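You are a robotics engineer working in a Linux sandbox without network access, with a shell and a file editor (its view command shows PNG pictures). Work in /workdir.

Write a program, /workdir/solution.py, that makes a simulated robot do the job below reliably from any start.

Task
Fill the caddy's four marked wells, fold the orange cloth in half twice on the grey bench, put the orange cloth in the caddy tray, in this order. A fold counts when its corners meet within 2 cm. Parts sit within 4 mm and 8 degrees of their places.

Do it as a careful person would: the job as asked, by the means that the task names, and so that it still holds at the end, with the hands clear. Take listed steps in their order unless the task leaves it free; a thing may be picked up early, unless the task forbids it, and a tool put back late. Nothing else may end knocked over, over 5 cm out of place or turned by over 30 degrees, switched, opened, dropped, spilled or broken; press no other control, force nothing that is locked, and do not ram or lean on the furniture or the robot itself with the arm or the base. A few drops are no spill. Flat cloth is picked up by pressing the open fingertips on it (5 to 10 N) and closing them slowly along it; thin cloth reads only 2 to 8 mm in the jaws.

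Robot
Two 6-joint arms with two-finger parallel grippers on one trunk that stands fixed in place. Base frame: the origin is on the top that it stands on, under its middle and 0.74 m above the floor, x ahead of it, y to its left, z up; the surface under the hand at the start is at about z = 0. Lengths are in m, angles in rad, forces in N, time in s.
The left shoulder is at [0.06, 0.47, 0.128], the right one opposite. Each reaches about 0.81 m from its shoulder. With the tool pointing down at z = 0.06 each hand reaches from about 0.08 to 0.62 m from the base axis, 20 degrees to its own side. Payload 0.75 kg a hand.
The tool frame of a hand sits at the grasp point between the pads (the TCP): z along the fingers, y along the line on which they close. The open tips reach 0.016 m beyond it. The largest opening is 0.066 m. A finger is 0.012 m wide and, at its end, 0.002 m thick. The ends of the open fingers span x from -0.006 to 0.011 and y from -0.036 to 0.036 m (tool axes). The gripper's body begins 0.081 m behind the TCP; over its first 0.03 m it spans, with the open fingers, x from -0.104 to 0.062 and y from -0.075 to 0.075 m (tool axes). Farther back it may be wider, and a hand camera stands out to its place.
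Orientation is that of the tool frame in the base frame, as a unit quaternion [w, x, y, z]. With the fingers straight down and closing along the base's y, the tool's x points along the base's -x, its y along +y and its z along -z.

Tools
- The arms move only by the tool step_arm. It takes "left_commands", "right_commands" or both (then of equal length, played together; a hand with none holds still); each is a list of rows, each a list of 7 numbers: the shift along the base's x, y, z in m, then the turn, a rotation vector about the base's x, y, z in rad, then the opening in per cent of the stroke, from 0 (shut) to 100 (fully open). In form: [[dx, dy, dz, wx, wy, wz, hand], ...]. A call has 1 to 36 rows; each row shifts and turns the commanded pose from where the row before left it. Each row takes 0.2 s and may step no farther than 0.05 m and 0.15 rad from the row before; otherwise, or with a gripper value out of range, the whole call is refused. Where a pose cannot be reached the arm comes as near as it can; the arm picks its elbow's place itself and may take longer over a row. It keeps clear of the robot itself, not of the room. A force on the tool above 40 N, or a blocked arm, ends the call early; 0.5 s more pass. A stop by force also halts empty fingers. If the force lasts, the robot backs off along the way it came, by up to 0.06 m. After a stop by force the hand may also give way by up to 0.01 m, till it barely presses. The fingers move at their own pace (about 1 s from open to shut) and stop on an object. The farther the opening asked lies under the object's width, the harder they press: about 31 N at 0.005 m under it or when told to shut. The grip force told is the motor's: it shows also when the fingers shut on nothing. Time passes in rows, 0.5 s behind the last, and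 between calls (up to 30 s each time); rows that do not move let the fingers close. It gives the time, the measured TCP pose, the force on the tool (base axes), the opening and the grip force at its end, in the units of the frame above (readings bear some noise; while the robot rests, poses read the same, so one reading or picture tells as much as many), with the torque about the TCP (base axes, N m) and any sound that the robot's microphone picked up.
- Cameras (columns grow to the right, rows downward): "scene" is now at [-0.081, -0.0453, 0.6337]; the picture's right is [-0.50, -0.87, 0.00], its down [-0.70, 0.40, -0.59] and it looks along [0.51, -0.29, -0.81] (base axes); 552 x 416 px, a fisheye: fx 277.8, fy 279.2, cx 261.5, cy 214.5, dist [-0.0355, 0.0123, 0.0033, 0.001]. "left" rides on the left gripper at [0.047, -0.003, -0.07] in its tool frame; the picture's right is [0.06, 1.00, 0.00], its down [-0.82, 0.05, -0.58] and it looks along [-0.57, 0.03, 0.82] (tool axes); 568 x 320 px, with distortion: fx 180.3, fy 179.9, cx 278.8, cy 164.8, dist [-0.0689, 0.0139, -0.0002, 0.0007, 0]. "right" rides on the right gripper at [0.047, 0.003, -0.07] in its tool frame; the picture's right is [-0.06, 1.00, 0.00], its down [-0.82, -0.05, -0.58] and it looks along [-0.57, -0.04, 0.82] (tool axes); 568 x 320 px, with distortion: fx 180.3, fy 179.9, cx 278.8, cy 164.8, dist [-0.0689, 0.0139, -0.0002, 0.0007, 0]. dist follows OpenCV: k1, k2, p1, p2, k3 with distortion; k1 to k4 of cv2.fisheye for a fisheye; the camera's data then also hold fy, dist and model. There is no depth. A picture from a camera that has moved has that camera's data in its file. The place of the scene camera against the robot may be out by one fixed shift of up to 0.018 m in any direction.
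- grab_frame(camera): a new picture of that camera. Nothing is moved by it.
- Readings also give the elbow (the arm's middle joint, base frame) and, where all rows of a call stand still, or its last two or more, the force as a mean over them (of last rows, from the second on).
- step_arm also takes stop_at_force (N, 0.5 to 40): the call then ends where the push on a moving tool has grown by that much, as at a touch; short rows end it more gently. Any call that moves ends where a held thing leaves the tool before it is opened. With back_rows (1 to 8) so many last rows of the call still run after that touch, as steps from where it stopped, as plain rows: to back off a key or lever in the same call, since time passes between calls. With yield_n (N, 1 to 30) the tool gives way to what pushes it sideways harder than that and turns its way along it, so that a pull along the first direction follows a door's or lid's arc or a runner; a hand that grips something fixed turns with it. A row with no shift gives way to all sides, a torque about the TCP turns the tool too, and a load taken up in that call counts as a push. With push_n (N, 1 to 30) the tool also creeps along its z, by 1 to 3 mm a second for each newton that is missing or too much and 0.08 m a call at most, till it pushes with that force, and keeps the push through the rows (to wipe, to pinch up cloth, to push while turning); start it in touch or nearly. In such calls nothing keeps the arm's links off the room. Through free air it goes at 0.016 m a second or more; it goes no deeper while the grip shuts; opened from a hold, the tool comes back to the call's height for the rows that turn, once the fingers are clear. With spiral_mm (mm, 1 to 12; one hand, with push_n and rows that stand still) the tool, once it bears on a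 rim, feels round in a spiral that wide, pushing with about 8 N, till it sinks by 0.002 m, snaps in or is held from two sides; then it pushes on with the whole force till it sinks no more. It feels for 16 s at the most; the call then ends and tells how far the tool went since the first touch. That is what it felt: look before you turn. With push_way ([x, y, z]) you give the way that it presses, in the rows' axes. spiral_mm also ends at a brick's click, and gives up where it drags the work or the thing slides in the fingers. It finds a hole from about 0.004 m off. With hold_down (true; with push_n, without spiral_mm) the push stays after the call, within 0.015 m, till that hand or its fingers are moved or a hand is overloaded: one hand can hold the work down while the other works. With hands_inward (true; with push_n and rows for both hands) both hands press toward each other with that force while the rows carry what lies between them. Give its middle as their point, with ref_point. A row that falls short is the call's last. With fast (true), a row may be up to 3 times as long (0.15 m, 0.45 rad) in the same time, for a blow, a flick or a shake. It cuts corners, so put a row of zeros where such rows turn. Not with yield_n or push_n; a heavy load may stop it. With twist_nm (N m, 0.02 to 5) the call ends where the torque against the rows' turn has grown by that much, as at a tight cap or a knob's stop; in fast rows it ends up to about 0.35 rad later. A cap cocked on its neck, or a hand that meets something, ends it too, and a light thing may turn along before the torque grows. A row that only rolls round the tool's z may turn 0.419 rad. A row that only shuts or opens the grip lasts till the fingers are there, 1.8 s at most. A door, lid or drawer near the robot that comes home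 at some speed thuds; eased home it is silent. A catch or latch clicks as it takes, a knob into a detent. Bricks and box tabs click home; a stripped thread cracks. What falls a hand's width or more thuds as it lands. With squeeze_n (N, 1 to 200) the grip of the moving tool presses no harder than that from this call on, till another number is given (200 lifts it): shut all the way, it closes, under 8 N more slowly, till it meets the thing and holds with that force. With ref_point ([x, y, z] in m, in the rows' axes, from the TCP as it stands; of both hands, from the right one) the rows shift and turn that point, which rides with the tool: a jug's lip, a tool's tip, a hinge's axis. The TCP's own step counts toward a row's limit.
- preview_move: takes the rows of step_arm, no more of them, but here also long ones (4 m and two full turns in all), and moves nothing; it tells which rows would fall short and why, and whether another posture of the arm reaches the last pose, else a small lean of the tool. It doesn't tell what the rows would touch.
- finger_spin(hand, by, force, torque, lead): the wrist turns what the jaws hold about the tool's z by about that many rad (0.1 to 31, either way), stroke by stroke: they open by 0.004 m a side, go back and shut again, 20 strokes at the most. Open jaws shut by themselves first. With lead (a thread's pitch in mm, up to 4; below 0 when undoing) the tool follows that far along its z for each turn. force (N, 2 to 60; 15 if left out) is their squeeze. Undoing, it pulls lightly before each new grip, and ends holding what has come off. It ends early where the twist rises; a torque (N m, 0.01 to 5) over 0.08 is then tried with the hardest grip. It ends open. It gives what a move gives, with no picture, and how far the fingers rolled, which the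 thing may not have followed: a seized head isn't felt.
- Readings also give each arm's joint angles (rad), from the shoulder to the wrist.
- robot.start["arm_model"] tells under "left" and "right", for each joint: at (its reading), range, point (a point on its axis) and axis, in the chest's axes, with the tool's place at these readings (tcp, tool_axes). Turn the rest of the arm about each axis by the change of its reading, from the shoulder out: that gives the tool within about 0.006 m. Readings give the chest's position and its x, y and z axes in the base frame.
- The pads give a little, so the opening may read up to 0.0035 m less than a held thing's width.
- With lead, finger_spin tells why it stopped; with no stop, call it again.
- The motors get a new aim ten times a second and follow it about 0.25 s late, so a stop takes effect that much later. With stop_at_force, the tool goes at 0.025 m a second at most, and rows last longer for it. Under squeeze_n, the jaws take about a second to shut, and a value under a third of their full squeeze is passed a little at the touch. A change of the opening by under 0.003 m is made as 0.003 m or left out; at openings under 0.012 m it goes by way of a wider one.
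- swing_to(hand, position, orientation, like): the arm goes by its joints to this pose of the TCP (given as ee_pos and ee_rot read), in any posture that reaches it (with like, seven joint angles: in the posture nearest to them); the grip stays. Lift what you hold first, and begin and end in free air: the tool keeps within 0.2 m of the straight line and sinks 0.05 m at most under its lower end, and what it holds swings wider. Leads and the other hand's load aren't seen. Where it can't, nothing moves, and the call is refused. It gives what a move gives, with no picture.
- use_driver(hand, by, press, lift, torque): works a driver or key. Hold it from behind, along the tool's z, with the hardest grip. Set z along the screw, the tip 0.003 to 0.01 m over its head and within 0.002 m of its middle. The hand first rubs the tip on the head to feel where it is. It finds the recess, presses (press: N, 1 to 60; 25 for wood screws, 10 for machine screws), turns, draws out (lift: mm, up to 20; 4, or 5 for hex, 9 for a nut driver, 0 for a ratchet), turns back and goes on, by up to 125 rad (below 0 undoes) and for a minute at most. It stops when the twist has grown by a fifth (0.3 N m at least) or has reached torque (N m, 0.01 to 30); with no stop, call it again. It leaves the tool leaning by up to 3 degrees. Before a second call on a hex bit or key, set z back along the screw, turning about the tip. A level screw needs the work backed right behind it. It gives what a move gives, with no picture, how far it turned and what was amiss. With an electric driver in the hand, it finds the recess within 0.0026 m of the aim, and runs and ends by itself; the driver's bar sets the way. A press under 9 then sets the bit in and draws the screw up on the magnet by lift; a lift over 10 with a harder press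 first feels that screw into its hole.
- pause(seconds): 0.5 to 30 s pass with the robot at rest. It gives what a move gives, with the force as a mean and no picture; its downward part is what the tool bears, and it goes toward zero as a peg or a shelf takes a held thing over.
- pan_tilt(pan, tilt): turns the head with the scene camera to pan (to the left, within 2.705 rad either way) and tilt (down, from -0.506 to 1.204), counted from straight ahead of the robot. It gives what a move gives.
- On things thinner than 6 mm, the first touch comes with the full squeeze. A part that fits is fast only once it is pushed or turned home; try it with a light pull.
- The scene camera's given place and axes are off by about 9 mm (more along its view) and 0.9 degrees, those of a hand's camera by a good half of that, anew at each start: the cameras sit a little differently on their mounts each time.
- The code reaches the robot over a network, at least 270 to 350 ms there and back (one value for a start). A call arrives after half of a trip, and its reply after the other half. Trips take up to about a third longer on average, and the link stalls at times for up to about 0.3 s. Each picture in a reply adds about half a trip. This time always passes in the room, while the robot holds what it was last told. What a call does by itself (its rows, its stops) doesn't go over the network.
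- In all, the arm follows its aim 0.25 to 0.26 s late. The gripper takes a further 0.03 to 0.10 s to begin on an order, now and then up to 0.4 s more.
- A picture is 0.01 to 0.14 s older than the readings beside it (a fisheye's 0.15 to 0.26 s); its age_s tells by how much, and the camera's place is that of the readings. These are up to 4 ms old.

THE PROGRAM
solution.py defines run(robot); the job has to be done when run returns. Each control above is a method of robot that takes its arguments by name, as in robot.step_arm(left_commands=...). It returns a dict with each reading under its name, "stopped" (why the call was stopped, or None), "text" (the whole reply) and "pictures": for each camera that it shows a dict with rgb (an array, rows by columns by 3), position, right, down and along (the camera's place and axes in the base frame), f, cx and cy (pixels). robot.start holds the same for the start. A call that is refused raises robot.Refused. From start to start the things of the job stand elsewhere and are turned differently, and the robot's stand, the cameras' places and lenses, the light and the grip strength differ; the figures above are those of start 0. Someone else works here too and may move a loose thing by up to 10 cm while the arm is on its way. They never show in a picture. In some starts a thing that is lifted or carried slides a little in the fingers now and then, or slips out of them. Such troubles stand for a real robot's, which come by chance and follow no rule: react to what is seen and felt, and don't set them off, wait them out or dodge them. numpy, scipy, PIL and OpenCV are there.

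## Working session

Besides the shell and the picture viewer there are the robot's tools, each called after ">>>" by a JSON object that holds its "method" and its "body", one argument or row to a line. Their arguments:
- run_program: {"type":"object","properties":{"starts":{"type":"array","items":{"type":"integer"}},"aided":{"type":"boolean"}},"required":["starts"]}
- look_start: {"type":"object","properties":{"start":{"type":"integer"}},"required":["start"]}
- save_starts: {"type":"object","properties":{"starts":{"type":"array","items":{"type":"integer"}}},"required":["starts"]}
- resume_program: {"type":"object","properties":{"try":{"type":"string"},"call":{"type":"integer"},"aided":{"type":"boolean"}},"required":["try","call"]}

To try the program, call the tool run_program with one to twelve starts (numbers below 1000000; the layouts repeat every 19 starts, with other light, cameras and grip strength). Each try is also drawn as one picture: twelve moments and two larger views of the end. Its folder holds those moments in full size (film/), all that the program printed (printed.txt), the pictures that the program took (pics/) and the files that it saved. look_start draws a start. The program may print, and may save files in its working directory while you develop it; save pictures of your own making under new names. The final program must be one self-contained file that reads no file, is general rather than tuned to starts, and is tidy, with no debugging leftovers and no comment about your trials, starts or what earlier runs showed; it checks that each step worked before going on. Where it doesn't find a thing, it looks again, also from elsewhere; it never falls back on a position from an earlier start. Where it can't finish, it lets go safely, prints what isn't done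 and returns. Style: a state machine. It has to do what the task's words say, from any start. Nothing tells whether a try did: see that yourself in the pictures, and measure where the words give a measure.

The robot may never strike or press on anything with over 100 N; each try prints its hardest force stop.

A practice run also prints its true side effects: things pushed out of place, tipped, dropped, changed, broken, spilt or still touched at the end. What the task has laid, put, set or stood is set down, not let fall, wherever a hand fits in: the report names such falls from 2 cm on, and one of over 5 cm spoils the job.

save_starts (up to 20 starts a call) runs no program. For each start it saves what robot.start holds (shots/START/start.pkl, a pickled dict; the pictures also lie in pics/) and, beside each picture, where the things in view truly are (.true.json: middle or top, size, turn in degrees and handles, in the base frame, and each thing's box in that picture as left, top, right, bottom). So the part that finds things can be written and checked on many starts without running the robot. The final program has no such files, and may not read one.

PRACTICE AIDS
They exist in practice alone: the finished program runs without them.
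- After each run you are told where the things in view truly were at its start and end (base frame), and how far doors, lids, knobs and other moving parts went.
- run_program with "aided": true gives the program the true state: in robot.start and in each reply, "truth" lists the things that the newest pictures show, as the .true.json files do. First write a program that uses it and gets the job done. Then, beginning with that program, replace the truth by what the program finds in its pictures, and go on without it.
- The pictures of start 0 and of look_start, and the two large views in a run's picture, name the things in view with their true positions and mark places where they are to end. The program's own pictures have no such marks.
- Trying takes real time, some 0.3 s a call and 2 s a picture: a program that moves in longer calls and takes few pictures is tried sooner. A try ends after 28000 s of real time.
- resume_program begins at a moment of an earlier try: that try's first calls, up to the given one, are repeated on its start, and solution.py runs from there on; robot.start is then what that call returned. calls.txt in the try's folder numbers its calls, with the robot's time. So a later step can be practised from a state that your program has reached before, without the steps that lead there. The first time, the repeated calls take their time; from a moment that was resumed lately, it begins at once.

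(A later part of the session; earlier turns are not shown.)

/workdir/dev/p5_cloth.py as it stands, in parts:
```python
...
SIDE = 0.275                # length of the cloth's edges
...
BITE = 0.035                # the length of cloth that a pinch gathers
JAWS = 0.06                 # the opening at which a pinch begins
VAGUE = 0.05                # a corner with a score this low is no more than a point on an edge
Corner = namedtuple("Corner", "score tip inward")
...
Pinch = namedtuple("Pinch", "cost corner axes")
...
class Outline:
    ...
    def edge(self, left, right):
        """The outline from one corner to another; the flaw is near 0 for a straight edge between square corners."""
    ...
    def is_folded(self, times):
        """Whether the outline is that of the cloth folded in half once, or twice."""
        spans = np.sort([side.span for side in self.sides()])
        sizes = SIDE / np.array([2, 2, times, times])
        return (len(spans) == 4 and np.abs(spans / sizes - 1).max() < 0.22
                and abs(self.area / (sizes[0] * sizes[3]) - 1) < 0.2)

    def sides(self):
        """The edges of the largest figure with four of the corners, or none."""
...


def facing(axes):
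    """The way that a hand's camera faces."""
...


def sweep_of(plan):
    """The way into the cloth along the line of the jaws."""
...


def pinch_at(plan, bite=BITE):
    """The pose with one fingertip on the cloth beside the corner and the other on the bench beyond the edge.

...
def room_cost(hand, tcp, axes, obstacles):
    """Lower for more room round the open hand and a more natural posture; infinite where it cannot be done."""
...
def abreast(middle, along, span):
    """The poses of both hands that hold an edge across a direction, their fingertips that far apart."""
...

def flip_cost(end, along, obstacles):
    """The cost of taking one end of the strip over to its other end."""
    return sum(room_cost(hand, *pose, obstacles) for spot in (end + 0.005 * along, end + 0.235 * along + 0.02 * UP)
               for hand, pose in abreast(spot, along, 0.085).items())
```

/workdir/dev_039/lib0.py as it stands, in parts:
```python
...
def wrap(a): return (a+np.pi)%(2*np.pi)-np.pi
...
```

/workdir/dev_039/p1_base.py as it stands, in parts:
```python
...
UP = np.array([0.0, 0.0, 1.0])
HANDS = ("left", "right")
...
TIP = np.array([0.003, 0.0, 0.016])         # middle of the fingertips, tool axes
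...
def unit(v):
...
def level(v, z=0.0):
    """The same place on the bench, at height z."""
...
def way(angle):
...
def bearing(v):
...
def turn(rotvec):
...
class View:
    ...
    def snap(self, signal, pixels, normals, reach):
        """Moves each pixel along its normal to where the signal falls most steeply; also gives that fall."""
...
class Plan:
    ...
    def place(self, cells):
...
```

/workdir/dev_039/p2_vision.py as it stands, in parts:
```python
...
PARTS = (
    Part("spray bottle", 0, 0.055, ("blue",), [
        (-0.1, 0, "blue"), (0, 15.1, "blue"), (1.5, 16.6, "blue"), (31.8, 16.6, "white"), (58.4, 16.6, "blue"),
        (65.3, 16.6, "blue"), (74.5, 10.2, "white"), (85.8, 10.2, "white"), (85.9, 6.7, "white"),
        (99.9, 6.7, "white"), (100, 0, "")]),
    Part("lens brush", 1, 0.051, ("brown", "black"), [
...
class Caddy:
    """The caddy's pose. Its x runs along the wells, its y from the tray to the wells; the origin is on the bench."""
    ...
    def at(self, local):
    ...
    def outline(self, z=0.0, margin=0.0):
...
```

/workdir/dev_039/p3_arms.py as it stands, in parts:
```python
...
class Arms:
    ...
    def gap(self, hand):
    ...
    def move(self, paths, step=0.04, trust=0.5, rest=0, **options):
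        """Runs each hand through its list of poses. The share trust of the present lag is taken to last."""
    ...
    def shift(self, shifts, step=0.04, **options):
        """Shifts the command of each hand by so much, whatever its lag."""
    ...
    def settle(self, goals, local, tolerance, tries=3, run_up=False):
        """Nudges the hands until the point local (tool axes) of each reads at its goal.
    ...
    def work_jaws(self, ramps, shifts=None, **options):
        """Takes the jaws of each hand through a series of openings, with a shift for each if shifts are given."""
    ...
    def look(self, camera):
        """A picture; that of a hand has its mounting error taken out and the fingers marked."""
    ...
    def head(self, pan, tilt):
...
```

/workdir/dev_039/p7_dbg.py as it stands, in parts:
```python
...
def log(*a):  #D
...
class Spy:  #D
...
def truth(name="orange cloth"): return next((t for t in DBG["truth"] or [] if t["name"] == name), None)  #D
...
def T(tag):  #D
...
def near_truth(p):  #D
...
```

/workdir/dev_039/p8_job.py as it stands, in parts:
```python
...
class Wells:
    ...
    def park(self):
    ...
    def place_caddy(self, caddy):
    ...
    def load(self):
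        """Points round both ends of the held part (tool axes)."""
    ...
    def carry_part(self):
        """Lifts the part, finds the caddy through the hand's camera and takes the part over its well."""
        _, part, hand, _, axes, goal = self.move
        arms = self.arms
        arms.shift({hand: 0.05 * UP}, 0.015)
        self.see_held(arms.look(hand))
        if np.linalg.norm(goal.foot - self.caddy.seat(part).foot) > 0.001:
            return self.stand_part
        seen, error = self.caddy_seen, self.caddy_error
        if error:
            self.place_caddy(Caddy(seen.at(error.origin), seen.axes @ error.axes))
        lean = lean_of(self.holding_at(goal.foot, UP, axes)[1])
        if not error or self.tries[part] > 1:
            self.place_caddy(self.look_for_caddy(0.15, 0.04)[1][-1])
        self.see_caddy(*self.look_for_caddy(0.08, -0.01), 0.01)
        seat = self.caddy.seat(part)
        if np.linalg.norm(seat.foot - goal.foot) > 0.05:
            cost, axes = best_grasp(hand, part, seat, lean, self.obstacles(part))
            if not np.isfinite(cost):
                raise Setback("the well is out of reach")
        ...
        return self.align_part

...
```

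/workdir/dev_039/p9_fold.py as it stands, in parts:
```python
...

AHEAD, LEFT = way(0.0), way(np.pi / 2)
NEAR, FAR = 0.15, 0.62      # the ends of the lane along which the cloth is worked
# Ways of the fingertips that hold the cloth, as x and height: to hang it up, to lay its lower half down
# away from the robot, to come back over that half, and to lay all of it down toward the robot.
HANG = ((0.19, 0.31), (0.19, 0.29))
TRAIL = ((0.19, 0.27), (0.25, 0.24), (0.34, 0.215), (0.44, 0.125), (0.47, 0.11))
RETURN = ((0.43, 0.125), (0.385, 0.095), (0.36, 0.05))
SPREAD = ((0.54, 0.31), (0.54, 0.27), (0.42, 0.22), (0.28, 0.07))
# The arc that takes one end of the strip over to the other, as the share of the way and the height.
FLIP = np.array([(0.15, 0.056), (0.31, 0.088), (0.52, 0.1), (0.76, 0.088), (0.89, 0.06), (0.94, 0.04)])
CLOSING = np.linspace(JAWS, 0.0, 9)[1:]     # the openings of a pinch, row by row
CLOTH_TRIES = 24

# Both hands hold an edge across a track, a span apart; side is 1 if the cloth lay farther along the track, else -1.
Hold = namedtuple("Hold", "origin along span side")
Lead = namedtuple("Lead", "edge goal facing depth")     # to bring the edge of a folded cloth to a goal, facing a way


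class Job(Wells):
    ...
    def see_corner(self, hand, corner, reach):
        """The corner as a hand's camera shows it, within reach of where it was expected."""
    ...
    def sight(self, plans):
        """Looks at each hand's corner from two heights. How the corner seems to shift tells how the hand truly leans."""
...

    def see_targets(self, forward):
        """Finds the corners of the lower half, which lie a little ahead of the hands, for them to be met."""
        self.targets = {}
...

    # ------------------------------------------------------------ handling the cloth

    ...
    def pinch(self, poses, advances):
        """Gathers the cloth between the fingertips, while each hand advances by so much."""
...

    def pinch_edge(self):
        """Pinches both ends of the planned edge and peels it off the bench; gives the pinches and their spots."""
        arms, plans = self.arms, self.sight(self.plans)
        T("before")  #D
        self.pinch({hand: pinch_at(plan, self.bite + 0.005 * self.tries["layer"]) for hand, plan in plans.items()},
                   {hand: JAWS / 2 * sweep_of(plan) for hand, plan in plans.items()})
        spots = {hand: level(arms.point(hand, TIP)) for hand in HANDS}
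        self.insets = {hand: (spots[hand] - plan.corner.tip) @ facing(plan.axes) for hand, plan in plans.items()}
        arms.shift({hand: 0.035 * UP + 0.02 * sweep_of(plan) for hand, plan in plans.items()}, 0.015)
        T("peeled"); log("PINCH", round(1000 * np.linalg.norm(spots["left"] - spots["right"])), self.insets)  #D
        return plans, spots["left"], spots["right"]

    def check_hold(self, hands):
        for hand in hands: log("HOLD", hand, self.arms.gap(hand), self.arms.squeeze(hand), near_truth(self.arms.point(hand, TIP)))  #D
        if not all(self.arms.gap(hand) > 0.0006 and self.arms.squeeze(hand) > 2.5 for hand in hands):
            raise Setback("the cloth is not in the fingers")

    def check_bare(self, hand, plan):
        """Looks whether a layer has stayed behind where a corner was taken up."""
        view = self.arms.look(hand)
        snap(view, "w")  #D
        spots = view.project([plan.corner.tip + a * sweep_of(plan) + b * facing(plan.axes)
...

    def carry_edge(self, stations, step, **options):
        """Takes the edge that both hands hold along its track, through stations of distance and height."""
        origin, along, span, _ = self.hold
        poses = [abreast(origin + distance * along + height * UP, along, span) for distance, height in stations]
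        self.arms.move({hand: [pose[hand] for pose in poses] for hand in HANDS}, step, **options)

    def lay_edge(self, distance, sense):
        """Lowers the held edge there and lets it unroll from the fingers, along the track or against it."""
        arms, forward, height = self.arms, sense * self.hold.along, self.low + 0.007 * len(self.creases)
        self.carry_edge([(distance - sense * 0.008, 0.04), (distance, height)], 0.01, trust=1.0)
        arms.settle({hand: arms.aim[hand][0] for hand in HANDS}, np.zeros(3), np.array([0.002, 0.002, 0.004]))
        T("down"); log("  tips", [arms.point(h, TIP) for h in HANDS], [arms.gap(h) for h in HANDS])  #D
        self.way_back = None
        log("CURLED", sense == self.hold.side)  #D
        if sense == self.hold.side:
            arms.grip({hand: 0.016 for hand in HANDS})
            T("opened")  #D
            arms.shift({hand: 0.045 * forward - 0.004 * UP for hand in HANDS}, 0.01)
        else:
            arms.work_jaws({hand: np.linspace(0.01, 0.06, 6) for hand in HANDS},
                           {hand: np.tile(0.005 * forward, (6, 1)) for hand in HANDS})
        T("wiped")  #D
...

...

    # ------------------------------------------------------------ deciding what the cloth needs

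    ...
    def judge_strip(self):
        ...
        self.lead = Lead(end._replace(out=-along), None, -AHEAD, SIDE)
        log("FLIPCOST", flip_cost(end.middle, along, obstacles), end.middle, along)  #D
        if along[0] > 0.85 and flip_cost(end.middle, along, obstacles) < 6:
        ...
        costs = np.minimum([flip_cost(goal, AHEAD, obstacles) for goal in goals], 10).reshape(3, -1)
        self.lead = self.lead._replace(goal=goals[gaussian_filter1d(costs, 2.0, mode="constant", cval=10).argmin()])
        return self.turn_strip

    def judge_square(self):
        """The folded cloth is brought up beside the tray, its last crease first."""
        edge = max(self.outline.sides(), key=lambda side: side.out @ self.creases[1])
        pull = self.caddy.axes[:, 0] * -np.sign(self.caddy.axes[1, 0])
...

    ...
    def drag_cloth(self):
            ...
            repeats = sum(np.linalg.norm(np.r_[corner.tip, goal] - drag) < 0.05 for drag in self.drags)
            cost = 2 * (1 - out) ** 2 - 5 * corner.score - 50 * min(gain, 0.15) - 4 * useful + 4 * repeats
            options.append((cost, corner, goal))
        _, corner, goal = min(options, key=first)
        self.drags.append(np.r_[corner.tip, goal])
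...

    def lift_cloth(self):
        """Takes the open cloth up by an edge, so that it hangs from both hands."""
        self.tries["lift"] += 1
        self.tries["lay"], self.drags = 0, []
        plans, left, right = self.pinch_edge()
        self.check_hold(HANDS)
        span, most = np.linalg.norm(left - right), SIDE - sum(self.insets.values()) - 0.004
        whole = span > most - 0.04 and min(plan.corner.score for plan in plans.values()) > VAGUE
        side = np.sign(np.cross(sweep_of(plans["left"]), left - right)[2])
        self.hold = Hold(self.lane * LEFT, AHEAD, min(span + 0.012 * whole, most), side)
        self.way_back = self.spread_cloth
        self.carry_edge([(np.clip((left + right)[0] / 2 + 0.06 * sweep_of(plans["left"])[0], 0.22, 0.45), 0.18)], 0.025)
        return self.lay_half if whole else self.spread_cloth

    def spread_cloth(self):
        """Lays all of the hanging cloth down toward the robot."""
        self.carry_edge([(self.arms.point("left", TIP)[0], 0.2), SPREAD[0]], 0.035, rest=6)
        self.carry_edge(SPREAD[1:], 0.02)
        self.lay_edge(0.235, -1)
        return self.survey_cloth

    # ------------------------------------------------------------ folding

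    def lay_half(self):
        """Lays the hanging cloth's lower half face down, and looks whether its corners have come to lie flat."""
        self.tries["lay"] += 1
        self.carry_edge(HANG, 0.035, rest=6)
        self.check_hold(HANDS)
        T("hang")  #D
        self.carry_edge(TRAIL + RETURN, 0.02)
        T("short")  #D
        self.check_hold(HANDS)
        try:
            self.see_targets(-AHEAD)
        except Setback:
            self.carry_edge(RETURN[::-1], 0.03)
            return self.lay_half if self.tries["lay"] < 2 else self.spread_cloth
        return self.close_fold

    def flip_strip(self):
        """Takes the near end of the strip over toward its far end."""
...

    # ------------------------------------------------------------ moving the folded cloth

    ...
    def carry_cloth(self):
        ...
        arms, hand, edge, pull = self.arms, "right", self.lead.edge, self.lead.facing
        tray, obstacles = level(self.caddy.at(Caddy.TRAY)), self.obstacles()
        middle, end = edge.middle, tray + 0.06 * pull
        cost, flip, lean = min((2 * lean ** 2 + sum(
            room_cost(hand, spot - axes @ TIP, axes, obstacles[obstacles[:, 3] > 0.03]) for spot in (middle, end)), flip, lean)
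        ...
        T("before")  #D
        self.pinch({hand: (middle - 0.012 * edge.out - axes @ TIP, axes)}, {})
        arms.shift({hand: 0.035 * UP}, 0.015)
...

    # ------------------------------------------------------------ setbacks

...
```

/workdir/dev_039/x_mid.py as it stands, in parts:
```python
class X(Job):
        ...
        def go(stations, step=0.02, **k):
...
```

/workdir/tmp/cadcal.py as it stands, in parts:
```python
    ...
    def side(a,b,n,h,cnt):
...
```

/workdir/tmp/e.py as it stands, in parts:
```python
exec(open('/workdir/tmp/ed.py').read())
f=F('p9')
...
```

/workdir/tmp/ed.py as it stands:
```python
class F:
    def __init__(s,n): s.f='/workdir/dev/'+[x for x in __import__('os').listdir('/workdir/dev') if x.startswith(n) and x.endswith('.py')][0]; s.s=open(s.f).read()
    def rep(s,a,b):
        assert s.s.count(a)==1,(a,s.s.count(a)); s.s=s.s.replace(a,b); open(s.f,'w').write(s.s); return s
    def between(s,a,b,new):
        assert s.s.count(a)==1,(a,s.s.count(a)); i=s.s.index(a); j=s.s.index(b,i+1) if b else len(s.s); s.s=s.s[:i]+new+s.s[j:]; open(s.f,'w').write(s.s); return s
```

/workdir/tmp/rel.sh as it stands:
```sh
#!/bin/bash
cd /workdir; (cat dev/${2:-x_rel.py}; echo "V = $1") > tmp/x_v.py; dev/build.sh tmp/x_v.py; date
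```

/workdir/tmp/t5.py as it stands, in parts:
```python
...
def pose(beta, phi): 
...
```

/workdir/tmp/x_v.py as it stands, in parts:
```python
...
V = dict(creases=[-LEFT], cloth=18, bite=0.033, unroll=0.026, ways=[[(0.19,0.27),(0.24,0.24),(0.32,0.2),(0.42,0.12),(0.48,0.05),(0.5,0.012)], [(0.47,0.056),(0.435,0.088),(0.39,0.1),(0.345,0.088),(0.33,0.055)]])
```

```bash
cd /workdir; python - <<'E'
exec(open('/workdir/tmp/ed.py').read())
f=F('p5')
f.between("def flip_cost(", None, '''def end_cost(end, along, obstacles):
    """The cost of pinching this end of the strip with both hands."""
    return sum(room_cost(hand, *pose, obstacles) for hand, pose in abreast(end + 0.005 * along, along, 0.085).items())
''')
f.rep('''np.abs(spans / sizes - 1).max() < 0.22
                and abs(self.area / (sizes[0] * sizes[3]) - 1) < 0.2)''','''np.abs(spans / sizes - 1).max() < 0.3
                and abs(self.area / (sizes[0] * sizes[3]) - 1.02) < 0.24)''')
f=F('p9')
f.between('AHEAD, LEFT =', 'Lead = namedtuple', '''AHEAD, LEFT = way(0.0), way(np.pi / 2)
NEAR, MIDDLE, FAR = 0.15, 0.365, 0.62       # along the lane in which the cloth is worked
# Ways of the fingertips that hold the cloth, as distance from the lane's middle and height: to hang it up, to lay
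# its lower half down, to come back over that half, and to lay all of it down.
HANG = ((-0.175, 0.31), (-0.175, 0.29))
TRAIL = ((-0.175, 0.27), (-0.115, 0.24), (-0.025, 0.215), (0.075, 0.125), (0.115, 0.11))
RETURN = ((0.075, 0.125), (0.03, 0.095), (0.005, 0.05))
SPREAD = ((0.175, 0.31), (0.175, 0.27), (0.055, 0.22), (-0.085, 0.07), (-0.122, 0.04), (-0.13, 0.015))
CLOSING = np.linspace(JAWS, 0.0, 9)[1:]     # the openings of a pinch, row by row
CLOTH_TRIES = 24

# For each fold: how far a pinch draws a corner in, the fingertips' height when they let go, how far short of the
# lower corners they do so, and how far to the side. The outer layer loses that much on its way round the next fold.
Fold = namedtuple("Fold", "gather height short aside")
FOLDS = (Fold(0.004, 0.015, 0.026, 0.007), Fold(0.008, 0.021, 0.02, 0.0))
Hold = namedtuple("Hold", "origin along span")      # both hands hold an edge; the cloth lay farther along the track
''')
f.between('    def see_targets(', '    # ------------------------------------------------------------ handling', '''    def see_targets(self, guesses, reach):
        """Finds the corners of the lower half, for the held ones to meet; gives how far apart they are."""
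        self.targets = {hand: self.see_corner(hand, guess._replace(score=1.0), reach) for hand, guess in guesses.items()}
        span = np.linalg.norm(self.targets["left"].tip - self.targets["right"].tip)
        log("LOWER", round(1000 * span), [(round(c.score, 2), near_truth(c.tip)) for c in self.targets.values()])  #D
        return span

''')
f.between('    def pinch_edge(', '    def check_hold(', '''    def pinch_edge(self):
        """Pinches both ends of the planned edge and peels it off the bench; gives the pinches and their spots."""
        arms, plans = self.arms, self.sight(self.plans)
        T("before")  #D
        self.pinch({hand: pinch_at(plan, BITE + 0.004 * self.tries["layer"]) for hand, plan in plans.items()},
                   {hand: JAWS / 2 * sweep_of(plan) for hand, plan in plans.items()})
        spots, gather = {hand: level(arms.point(hand, TIP)) for hand in HANDS}, FOLDS[len(self.creases)].gather
        self.insets = {hand: (spots[hand] - plan.corner.tip) @ facing(plan.axes) - gather for hand, plan in plans.items()}
        arms.shift({hand: 0.035 * UP + 0.02 * sweep_of(plan) for hand, plan in plans.items()}, 0.015)
        T("peeled"); log("PINCH", round(1000 * np.linalg.norm(spots["left"] - spots["right"])), self.insets, [round(p.corner.score, 2) for p in plans.values()])  #D
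        try:
            self.check_hold(HANDS)
            if self.creases:
                self.check_bare("left", plans["left"])
        except Setback:
            arms.shift({hand: -0.016 * UP - 0.03 * sweep_of(plan) for hand, plan in plans.items()}, 0.01)
            self.let_go({hand: -sweep_of(plan) for hand, plan in plans.items()})
            raise
        return plans, spots["left"], spots["right"]

''')
f.between('    def carry_edge(', '    # ------------------------------------------------------------ deciding', '''    def carry_edge(self, stations, step, **options):
        """Takes the edge that both hands hold along its track, through stations of distance and height."""
        origin, along, span = self.hold
        poses = [abreast(origin + distance * along + height * UP, along, span) for distance, height in stations]
        self.arms.move({hand: [pose[hand] for pose in poses] for hand in HANDS}, step, **options)

    def lower_edge(self, stations):
        """Takes the held edge through these stations and exactly to the last."""
        self.carry_edge(stations, 0.01, trust=1.0)
        self.arms.settle({hand: self.arms.aim[hand][0] for hand in HANDS}, np.zeros(3), np.array([0.002, 0.002, 0.003]))
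        T("down"); log("  tips", [self.arms.point(h, TIP) for h in HANDS], [self.arms.gap(h) for h in HANDS])  #D

    def let_go(self, outs):
        """Opens each pinch toward the cloth's edge, which unrolls from the fingers, and lifts the hands."""
        self.way_back = None
        self.arms.work_jaws({hand: np.linspace(0.01, JAWS, 6) for hand in outs},
                            {hand: np.tile(JAWS / 12 * out, (6, 1)) for hand, out in outs.items()})
        T("opened")  #D
        self.arms.shift({hand: 0.06 * UP for hand in outs}, 0.03)

''')
f.between('        log("FLIPCOST"', '        self.lead = self.lead._replace(goal', '''        log("ENDCOST", end_cost(end.middle, along, obstacles), end.middle, along)  #D
        if along[0] > 0.85 and end_cost(end.middle, along, obstacles) < 4:
            poses = abreast(end.middle, along, 0.085)
            self.plans = {hand: Pinch(0.0, corner, poses[hand][1]) for hand, corner in zip(HANDS, (end.left, end.right))}
            return self.lift_strip
        goals = np.array([[x, self.lane - y, 0.0] for y in (0.0, 0.03, 0.06) for x in np.arange(0.13, 0.32, 0.01)])
        costs = np.minimum([end_cost(goal, AHEAD, obstacles) for goal in goals], 10).reshape(3, -1)
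''')
f.between('        edge = max(self.outline.sides(), key=lambda side: side.out @ self.creases[1])', '        pull =', '''        edge = max(self.outline.sides(), key=lambda side: side.out @ self.creases[V["lead"]])
''')
f.rep('''            cost = 2 * (1 - out) ** 2 - 5 * corner.score - 50 * min(gain, 0.15) - 4 * useful + 4 * repeats
''','''            cost = 2 * (1 - out) ** 2 - 5 * corner.score - 50 * min(gain, 0.15) - 4 * useful + 4 * repeats
            cost += 20 * (np.linalg.norm(goal - corner.tip) < (0.18 if far else 0.05))
''')
f.between('    def lift_cloth(', '    # ------------------------------------------------------------ moving the folded', '''    def lift_cloth(self):
        """Takes the open cloth up by an edge and draws that taut. Only a whole side will do for the fold."""
        self.tries["lift"] += 1
        self.drags = []
        plans, left, right = self.pinch_edge()
        span, most = np.linalg.norm(left - right), SIDE - sum(self.insets.values()) - 0.003
        score = min(plan.corner.score for plan in plans.values())
        ripples = 0.0 if score <= VAGUE or span < most - 0.06 else 0.03 if score > 0.3 else 0.012
        sense = np.sign(np.cross(sweep_of(plans["left"]), left - right)[2])
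        self.raise_edge(Hold(level([MIDDLE, self.lane]), sense * AHEAD, min(span + ripples, most)),
                        (left + right) / 2 + 0.06 * sweep_of(plans["left"]))
        whole = ripples and span + ripples > most - 0.004 * self.tries["lift"]
        return self.lay_half if whole else self.spread_cloth

    def lift_strip(self):
        """Takes the strip up by both layers of its end."""
        _, left, right = self.pinch_edge()
        self.creases = [-LEFT]
        self.raise_edge(Hold(level([MIDDLE, self.lane]), AHEAD, np.linalg.norm(left - right)), left + 0.06 * AHEAD)
        return self.lay_half

    def raise_edge(self, hold, place):
        """Brings the held edge over the lane, near a place."""
        self.hold, self.way_back, self.tries["lay"] = hold, self.spread_cloth, 0
        self.carry_edge([(np.clip((place - hold.origin) @ hold.along, -0.14, 0.1), 0.18)], 0.025)

    def spread_cloth(self):
        """Lays all of the hanging cloth down again."""
        come = (self.arms.point("left", TIP) - self.hold.origin) @ self.hold.along
        self.carry_edge([(come, 0.2), SPREAD[0]], 0.035, rest=6)
        self.carry_edge(SPREAD[1:-2], 0.02)
        self.lower_edge(SPREAD[-2:])
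        self.let_go({hand: -self.hold.along for hand in HANDS})
        return self.survey_cloth

    # ------------------------------------------------------------ folding

    def lay_half(self):
        """Lays the hanging cloth's lower half face down, and looks whether its corners have come to lie flat."""
        arms, along, guesses = self.arms, self.hold.along, {}
        self.tries["lay"] += 1
        self.carry_edge(HANG, 0.035, rest=6)
        self.check_hold(HANDS)
        T("hang")  #D
        self.carry_edge(TRAIL + RETURN, 0.02)
        T("short")  #D
        self.check_hold(HANDS)
        for hand in HANDS:
            tip, inside = level(arms.point(hand, TIP)), facing(arms.pose[hand][1])
            guesses[hand] = Corner(1.0, tip - 0.07 * along - self.insets[hand] * inside, unit(inside + along))
        leeway = 0.03 if self.creases else min(0.009 + 0.003 * self.tries["lift"], 0.025)
        try:
            flat = abs(self.see_targets(guesses, 0.06) - SIDE / 2 ** len(self.creases)) < leeway
            flat &= bool(self.creases) or min(c.score for c in self.targets.values()) > 0.35 / self.tries["lift"]
        except Setback:
            flat = False
        if flat:
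            return self.close_fold
        self.carry_edge(RETURN[::-1], 0.03)
        return self.lay_half if self.tries["lay"] < 3 else self.spread_cloth

    def aim_fold(self):
        """The hold that lays the held corners on those of the lower half. Of the strip's, the open ones count most."""
        across = unit(self.targets["left"].tip - self.targets["right"].tip)
        along = np.cross(across, UP) * np.sign(self.hold.along[0])
        left = self.targets["left"].tip - self.insets["left"] * across
        right = self.targets["right"].tip + self.insets["right"] * across
        middle = left - self.hold.span / 2 * across if self.creases else (left + right) / 2
        log("  targets", [c.tip for c in self.targets.values()], self.hold.span)  #D
        return Hold(middle + FOLDS[len(self.creases)].aside * np.cross(UP, along), along, self.hold.span)

    def close_fold(self):
        """Lowers the held corners onto the others, looking at these once more from close by, and lets go."""
        fold, track = FOLDS[len(self.creases)], self.hold
        self.hold = self.aim_fold()
        self.lower_edge([(fold.short + 0.014, 0.04), (fold.short + 0.006, fold.height + 0.004)])
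        try:
            self.see_targets(self.targets, 0.02)
        except Setback:
            self.hold = track
            self.carry_edge(RETURN[::-1], 0.03)
            return self.lay_half if self.tries["lay"] < 3 else self.spread_cloth
        self.hold = self.aim_fold()
        self.lower_edge([(fold.short, fold.height)])
        self.let_go({hand: -self.hold.along for hand in HANDS})
        for h in HANDS: snap(self.arms.look(h), "w")  #D
        self.creases.append(self.hold.along)
        T("FOLD%d" % len(self.creases))  #D
        return self.survey_cloth

''')
f.between('        tray, obstacles = level(self.caddy.at(Caddy.TRAY)), self.obstacles()\n        middle, end', '        cost, flip, lean = min(', '''        seen, error = self.caddy_seen, self.caddy_error
        if error:
            self.place_caddy(Caddy(level(seen.at(error.origin)), turn((seen.yaw + error.yaw) * UP)))
        tray, obstacles = level(self.caddy.at(Caddy.TRAY)), self.obstacles()
        middle, end = edge.middle, tray + V["end"] * pull
''')
f.between('        self.pinch({hand: (middle - 0.012', '    # ------------------------------------------------------------ setbacks', '''        self.pinch({hand: (middle - (V["bite"] - JAWS / 2) * edge.out - axes @ TIP, axes)}, {hand: -JAWS / 2 * edge.out})
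        T("pinched"); snap(arms.look(hand), "w")  #D
        arms.shift({hand: 0.03 * UP}, 0.015)
        self.check_hold([hand])
        axes = turn(wrap(bearing(pull) - bearing(edge.out)) * UP) @ axes
        for point in (tray - 0.12 * pull + 0.042 * UP, tray - 0.03 * pull + 0.04 * UP, end + 0.025 * UP, end + 0.012 * UP):
            arms.move({hand: [(point - axes @ TIP, axes)]}, 0.012, 1.0)
            T("carry")  #D
        snap(arms.look(hand), "w")  #D
        arms.work_jaws({hand: np.linspace(0.01, 0.04, 4)}, {hand: np.tile(0.005 * pull, (4, 1))})
        arms.shift({hand: 0.12 * UP}, 0.03)
        snap(arms.look(hand), "w")  #D
        self.park(); snap(arms.look("scene"), "v"); T("END"); log("TRAY", truth("caddy tray"), truth() and truth()["centre"], pull)  #D
        return None

''')
E
cat > dev/x_res.py <<'E'
class X(Job):
    def begin(self):
        self.park(); self.arms.head(0.0, 1.0); self.arms.look("scene")
        c, t = np.array(truth("teal caddy")["centre"]), np.array(truth("caddy tray")["top"])
        self.caddy = Caddy(level(c), turn((bearing(c - t) - np.pi / 2) * UP)); self.seated = set(PARTS)
        self.creases = V.get("creases", []); self.tries["cloth"] = V.get("cloth", 7); self.tries["setback"] = V.get("setbacks", 8)
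        return self.survey_cloth
def run(robot):
    x = X(Spy(robot)); x.run(x.begin)
E
grep -n "low\b\|self.bite\|unroll\|lay_edge\|flip_" dev/p9_fold.py; python - <<'E'
import pickle,glob,json
print(json.load(open(glob.glob('/workdir/shots/0/pics/*scene*.true.json')[0]))[:7] if glob.glob('/workdir/shots/0/pics/*scene*.true.json') else glob.glob('/workdir/shots/0/*'))
E
tmp/rel.sh "dict(creases=[-LEFT], cloth=18, lead=0, bite=0.04, end=0.035)" x_res.py
```

```text
188:        """Opens each pinch toward the cloth's edge, which unrolls from the fingers, and lifts the hands."""
1991 solution.py
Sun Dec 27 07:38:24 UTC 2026Traceback (most recent call last):
  File "<stdin>", line 2, in <module>
KeyError: slice(None, 7, None)
```

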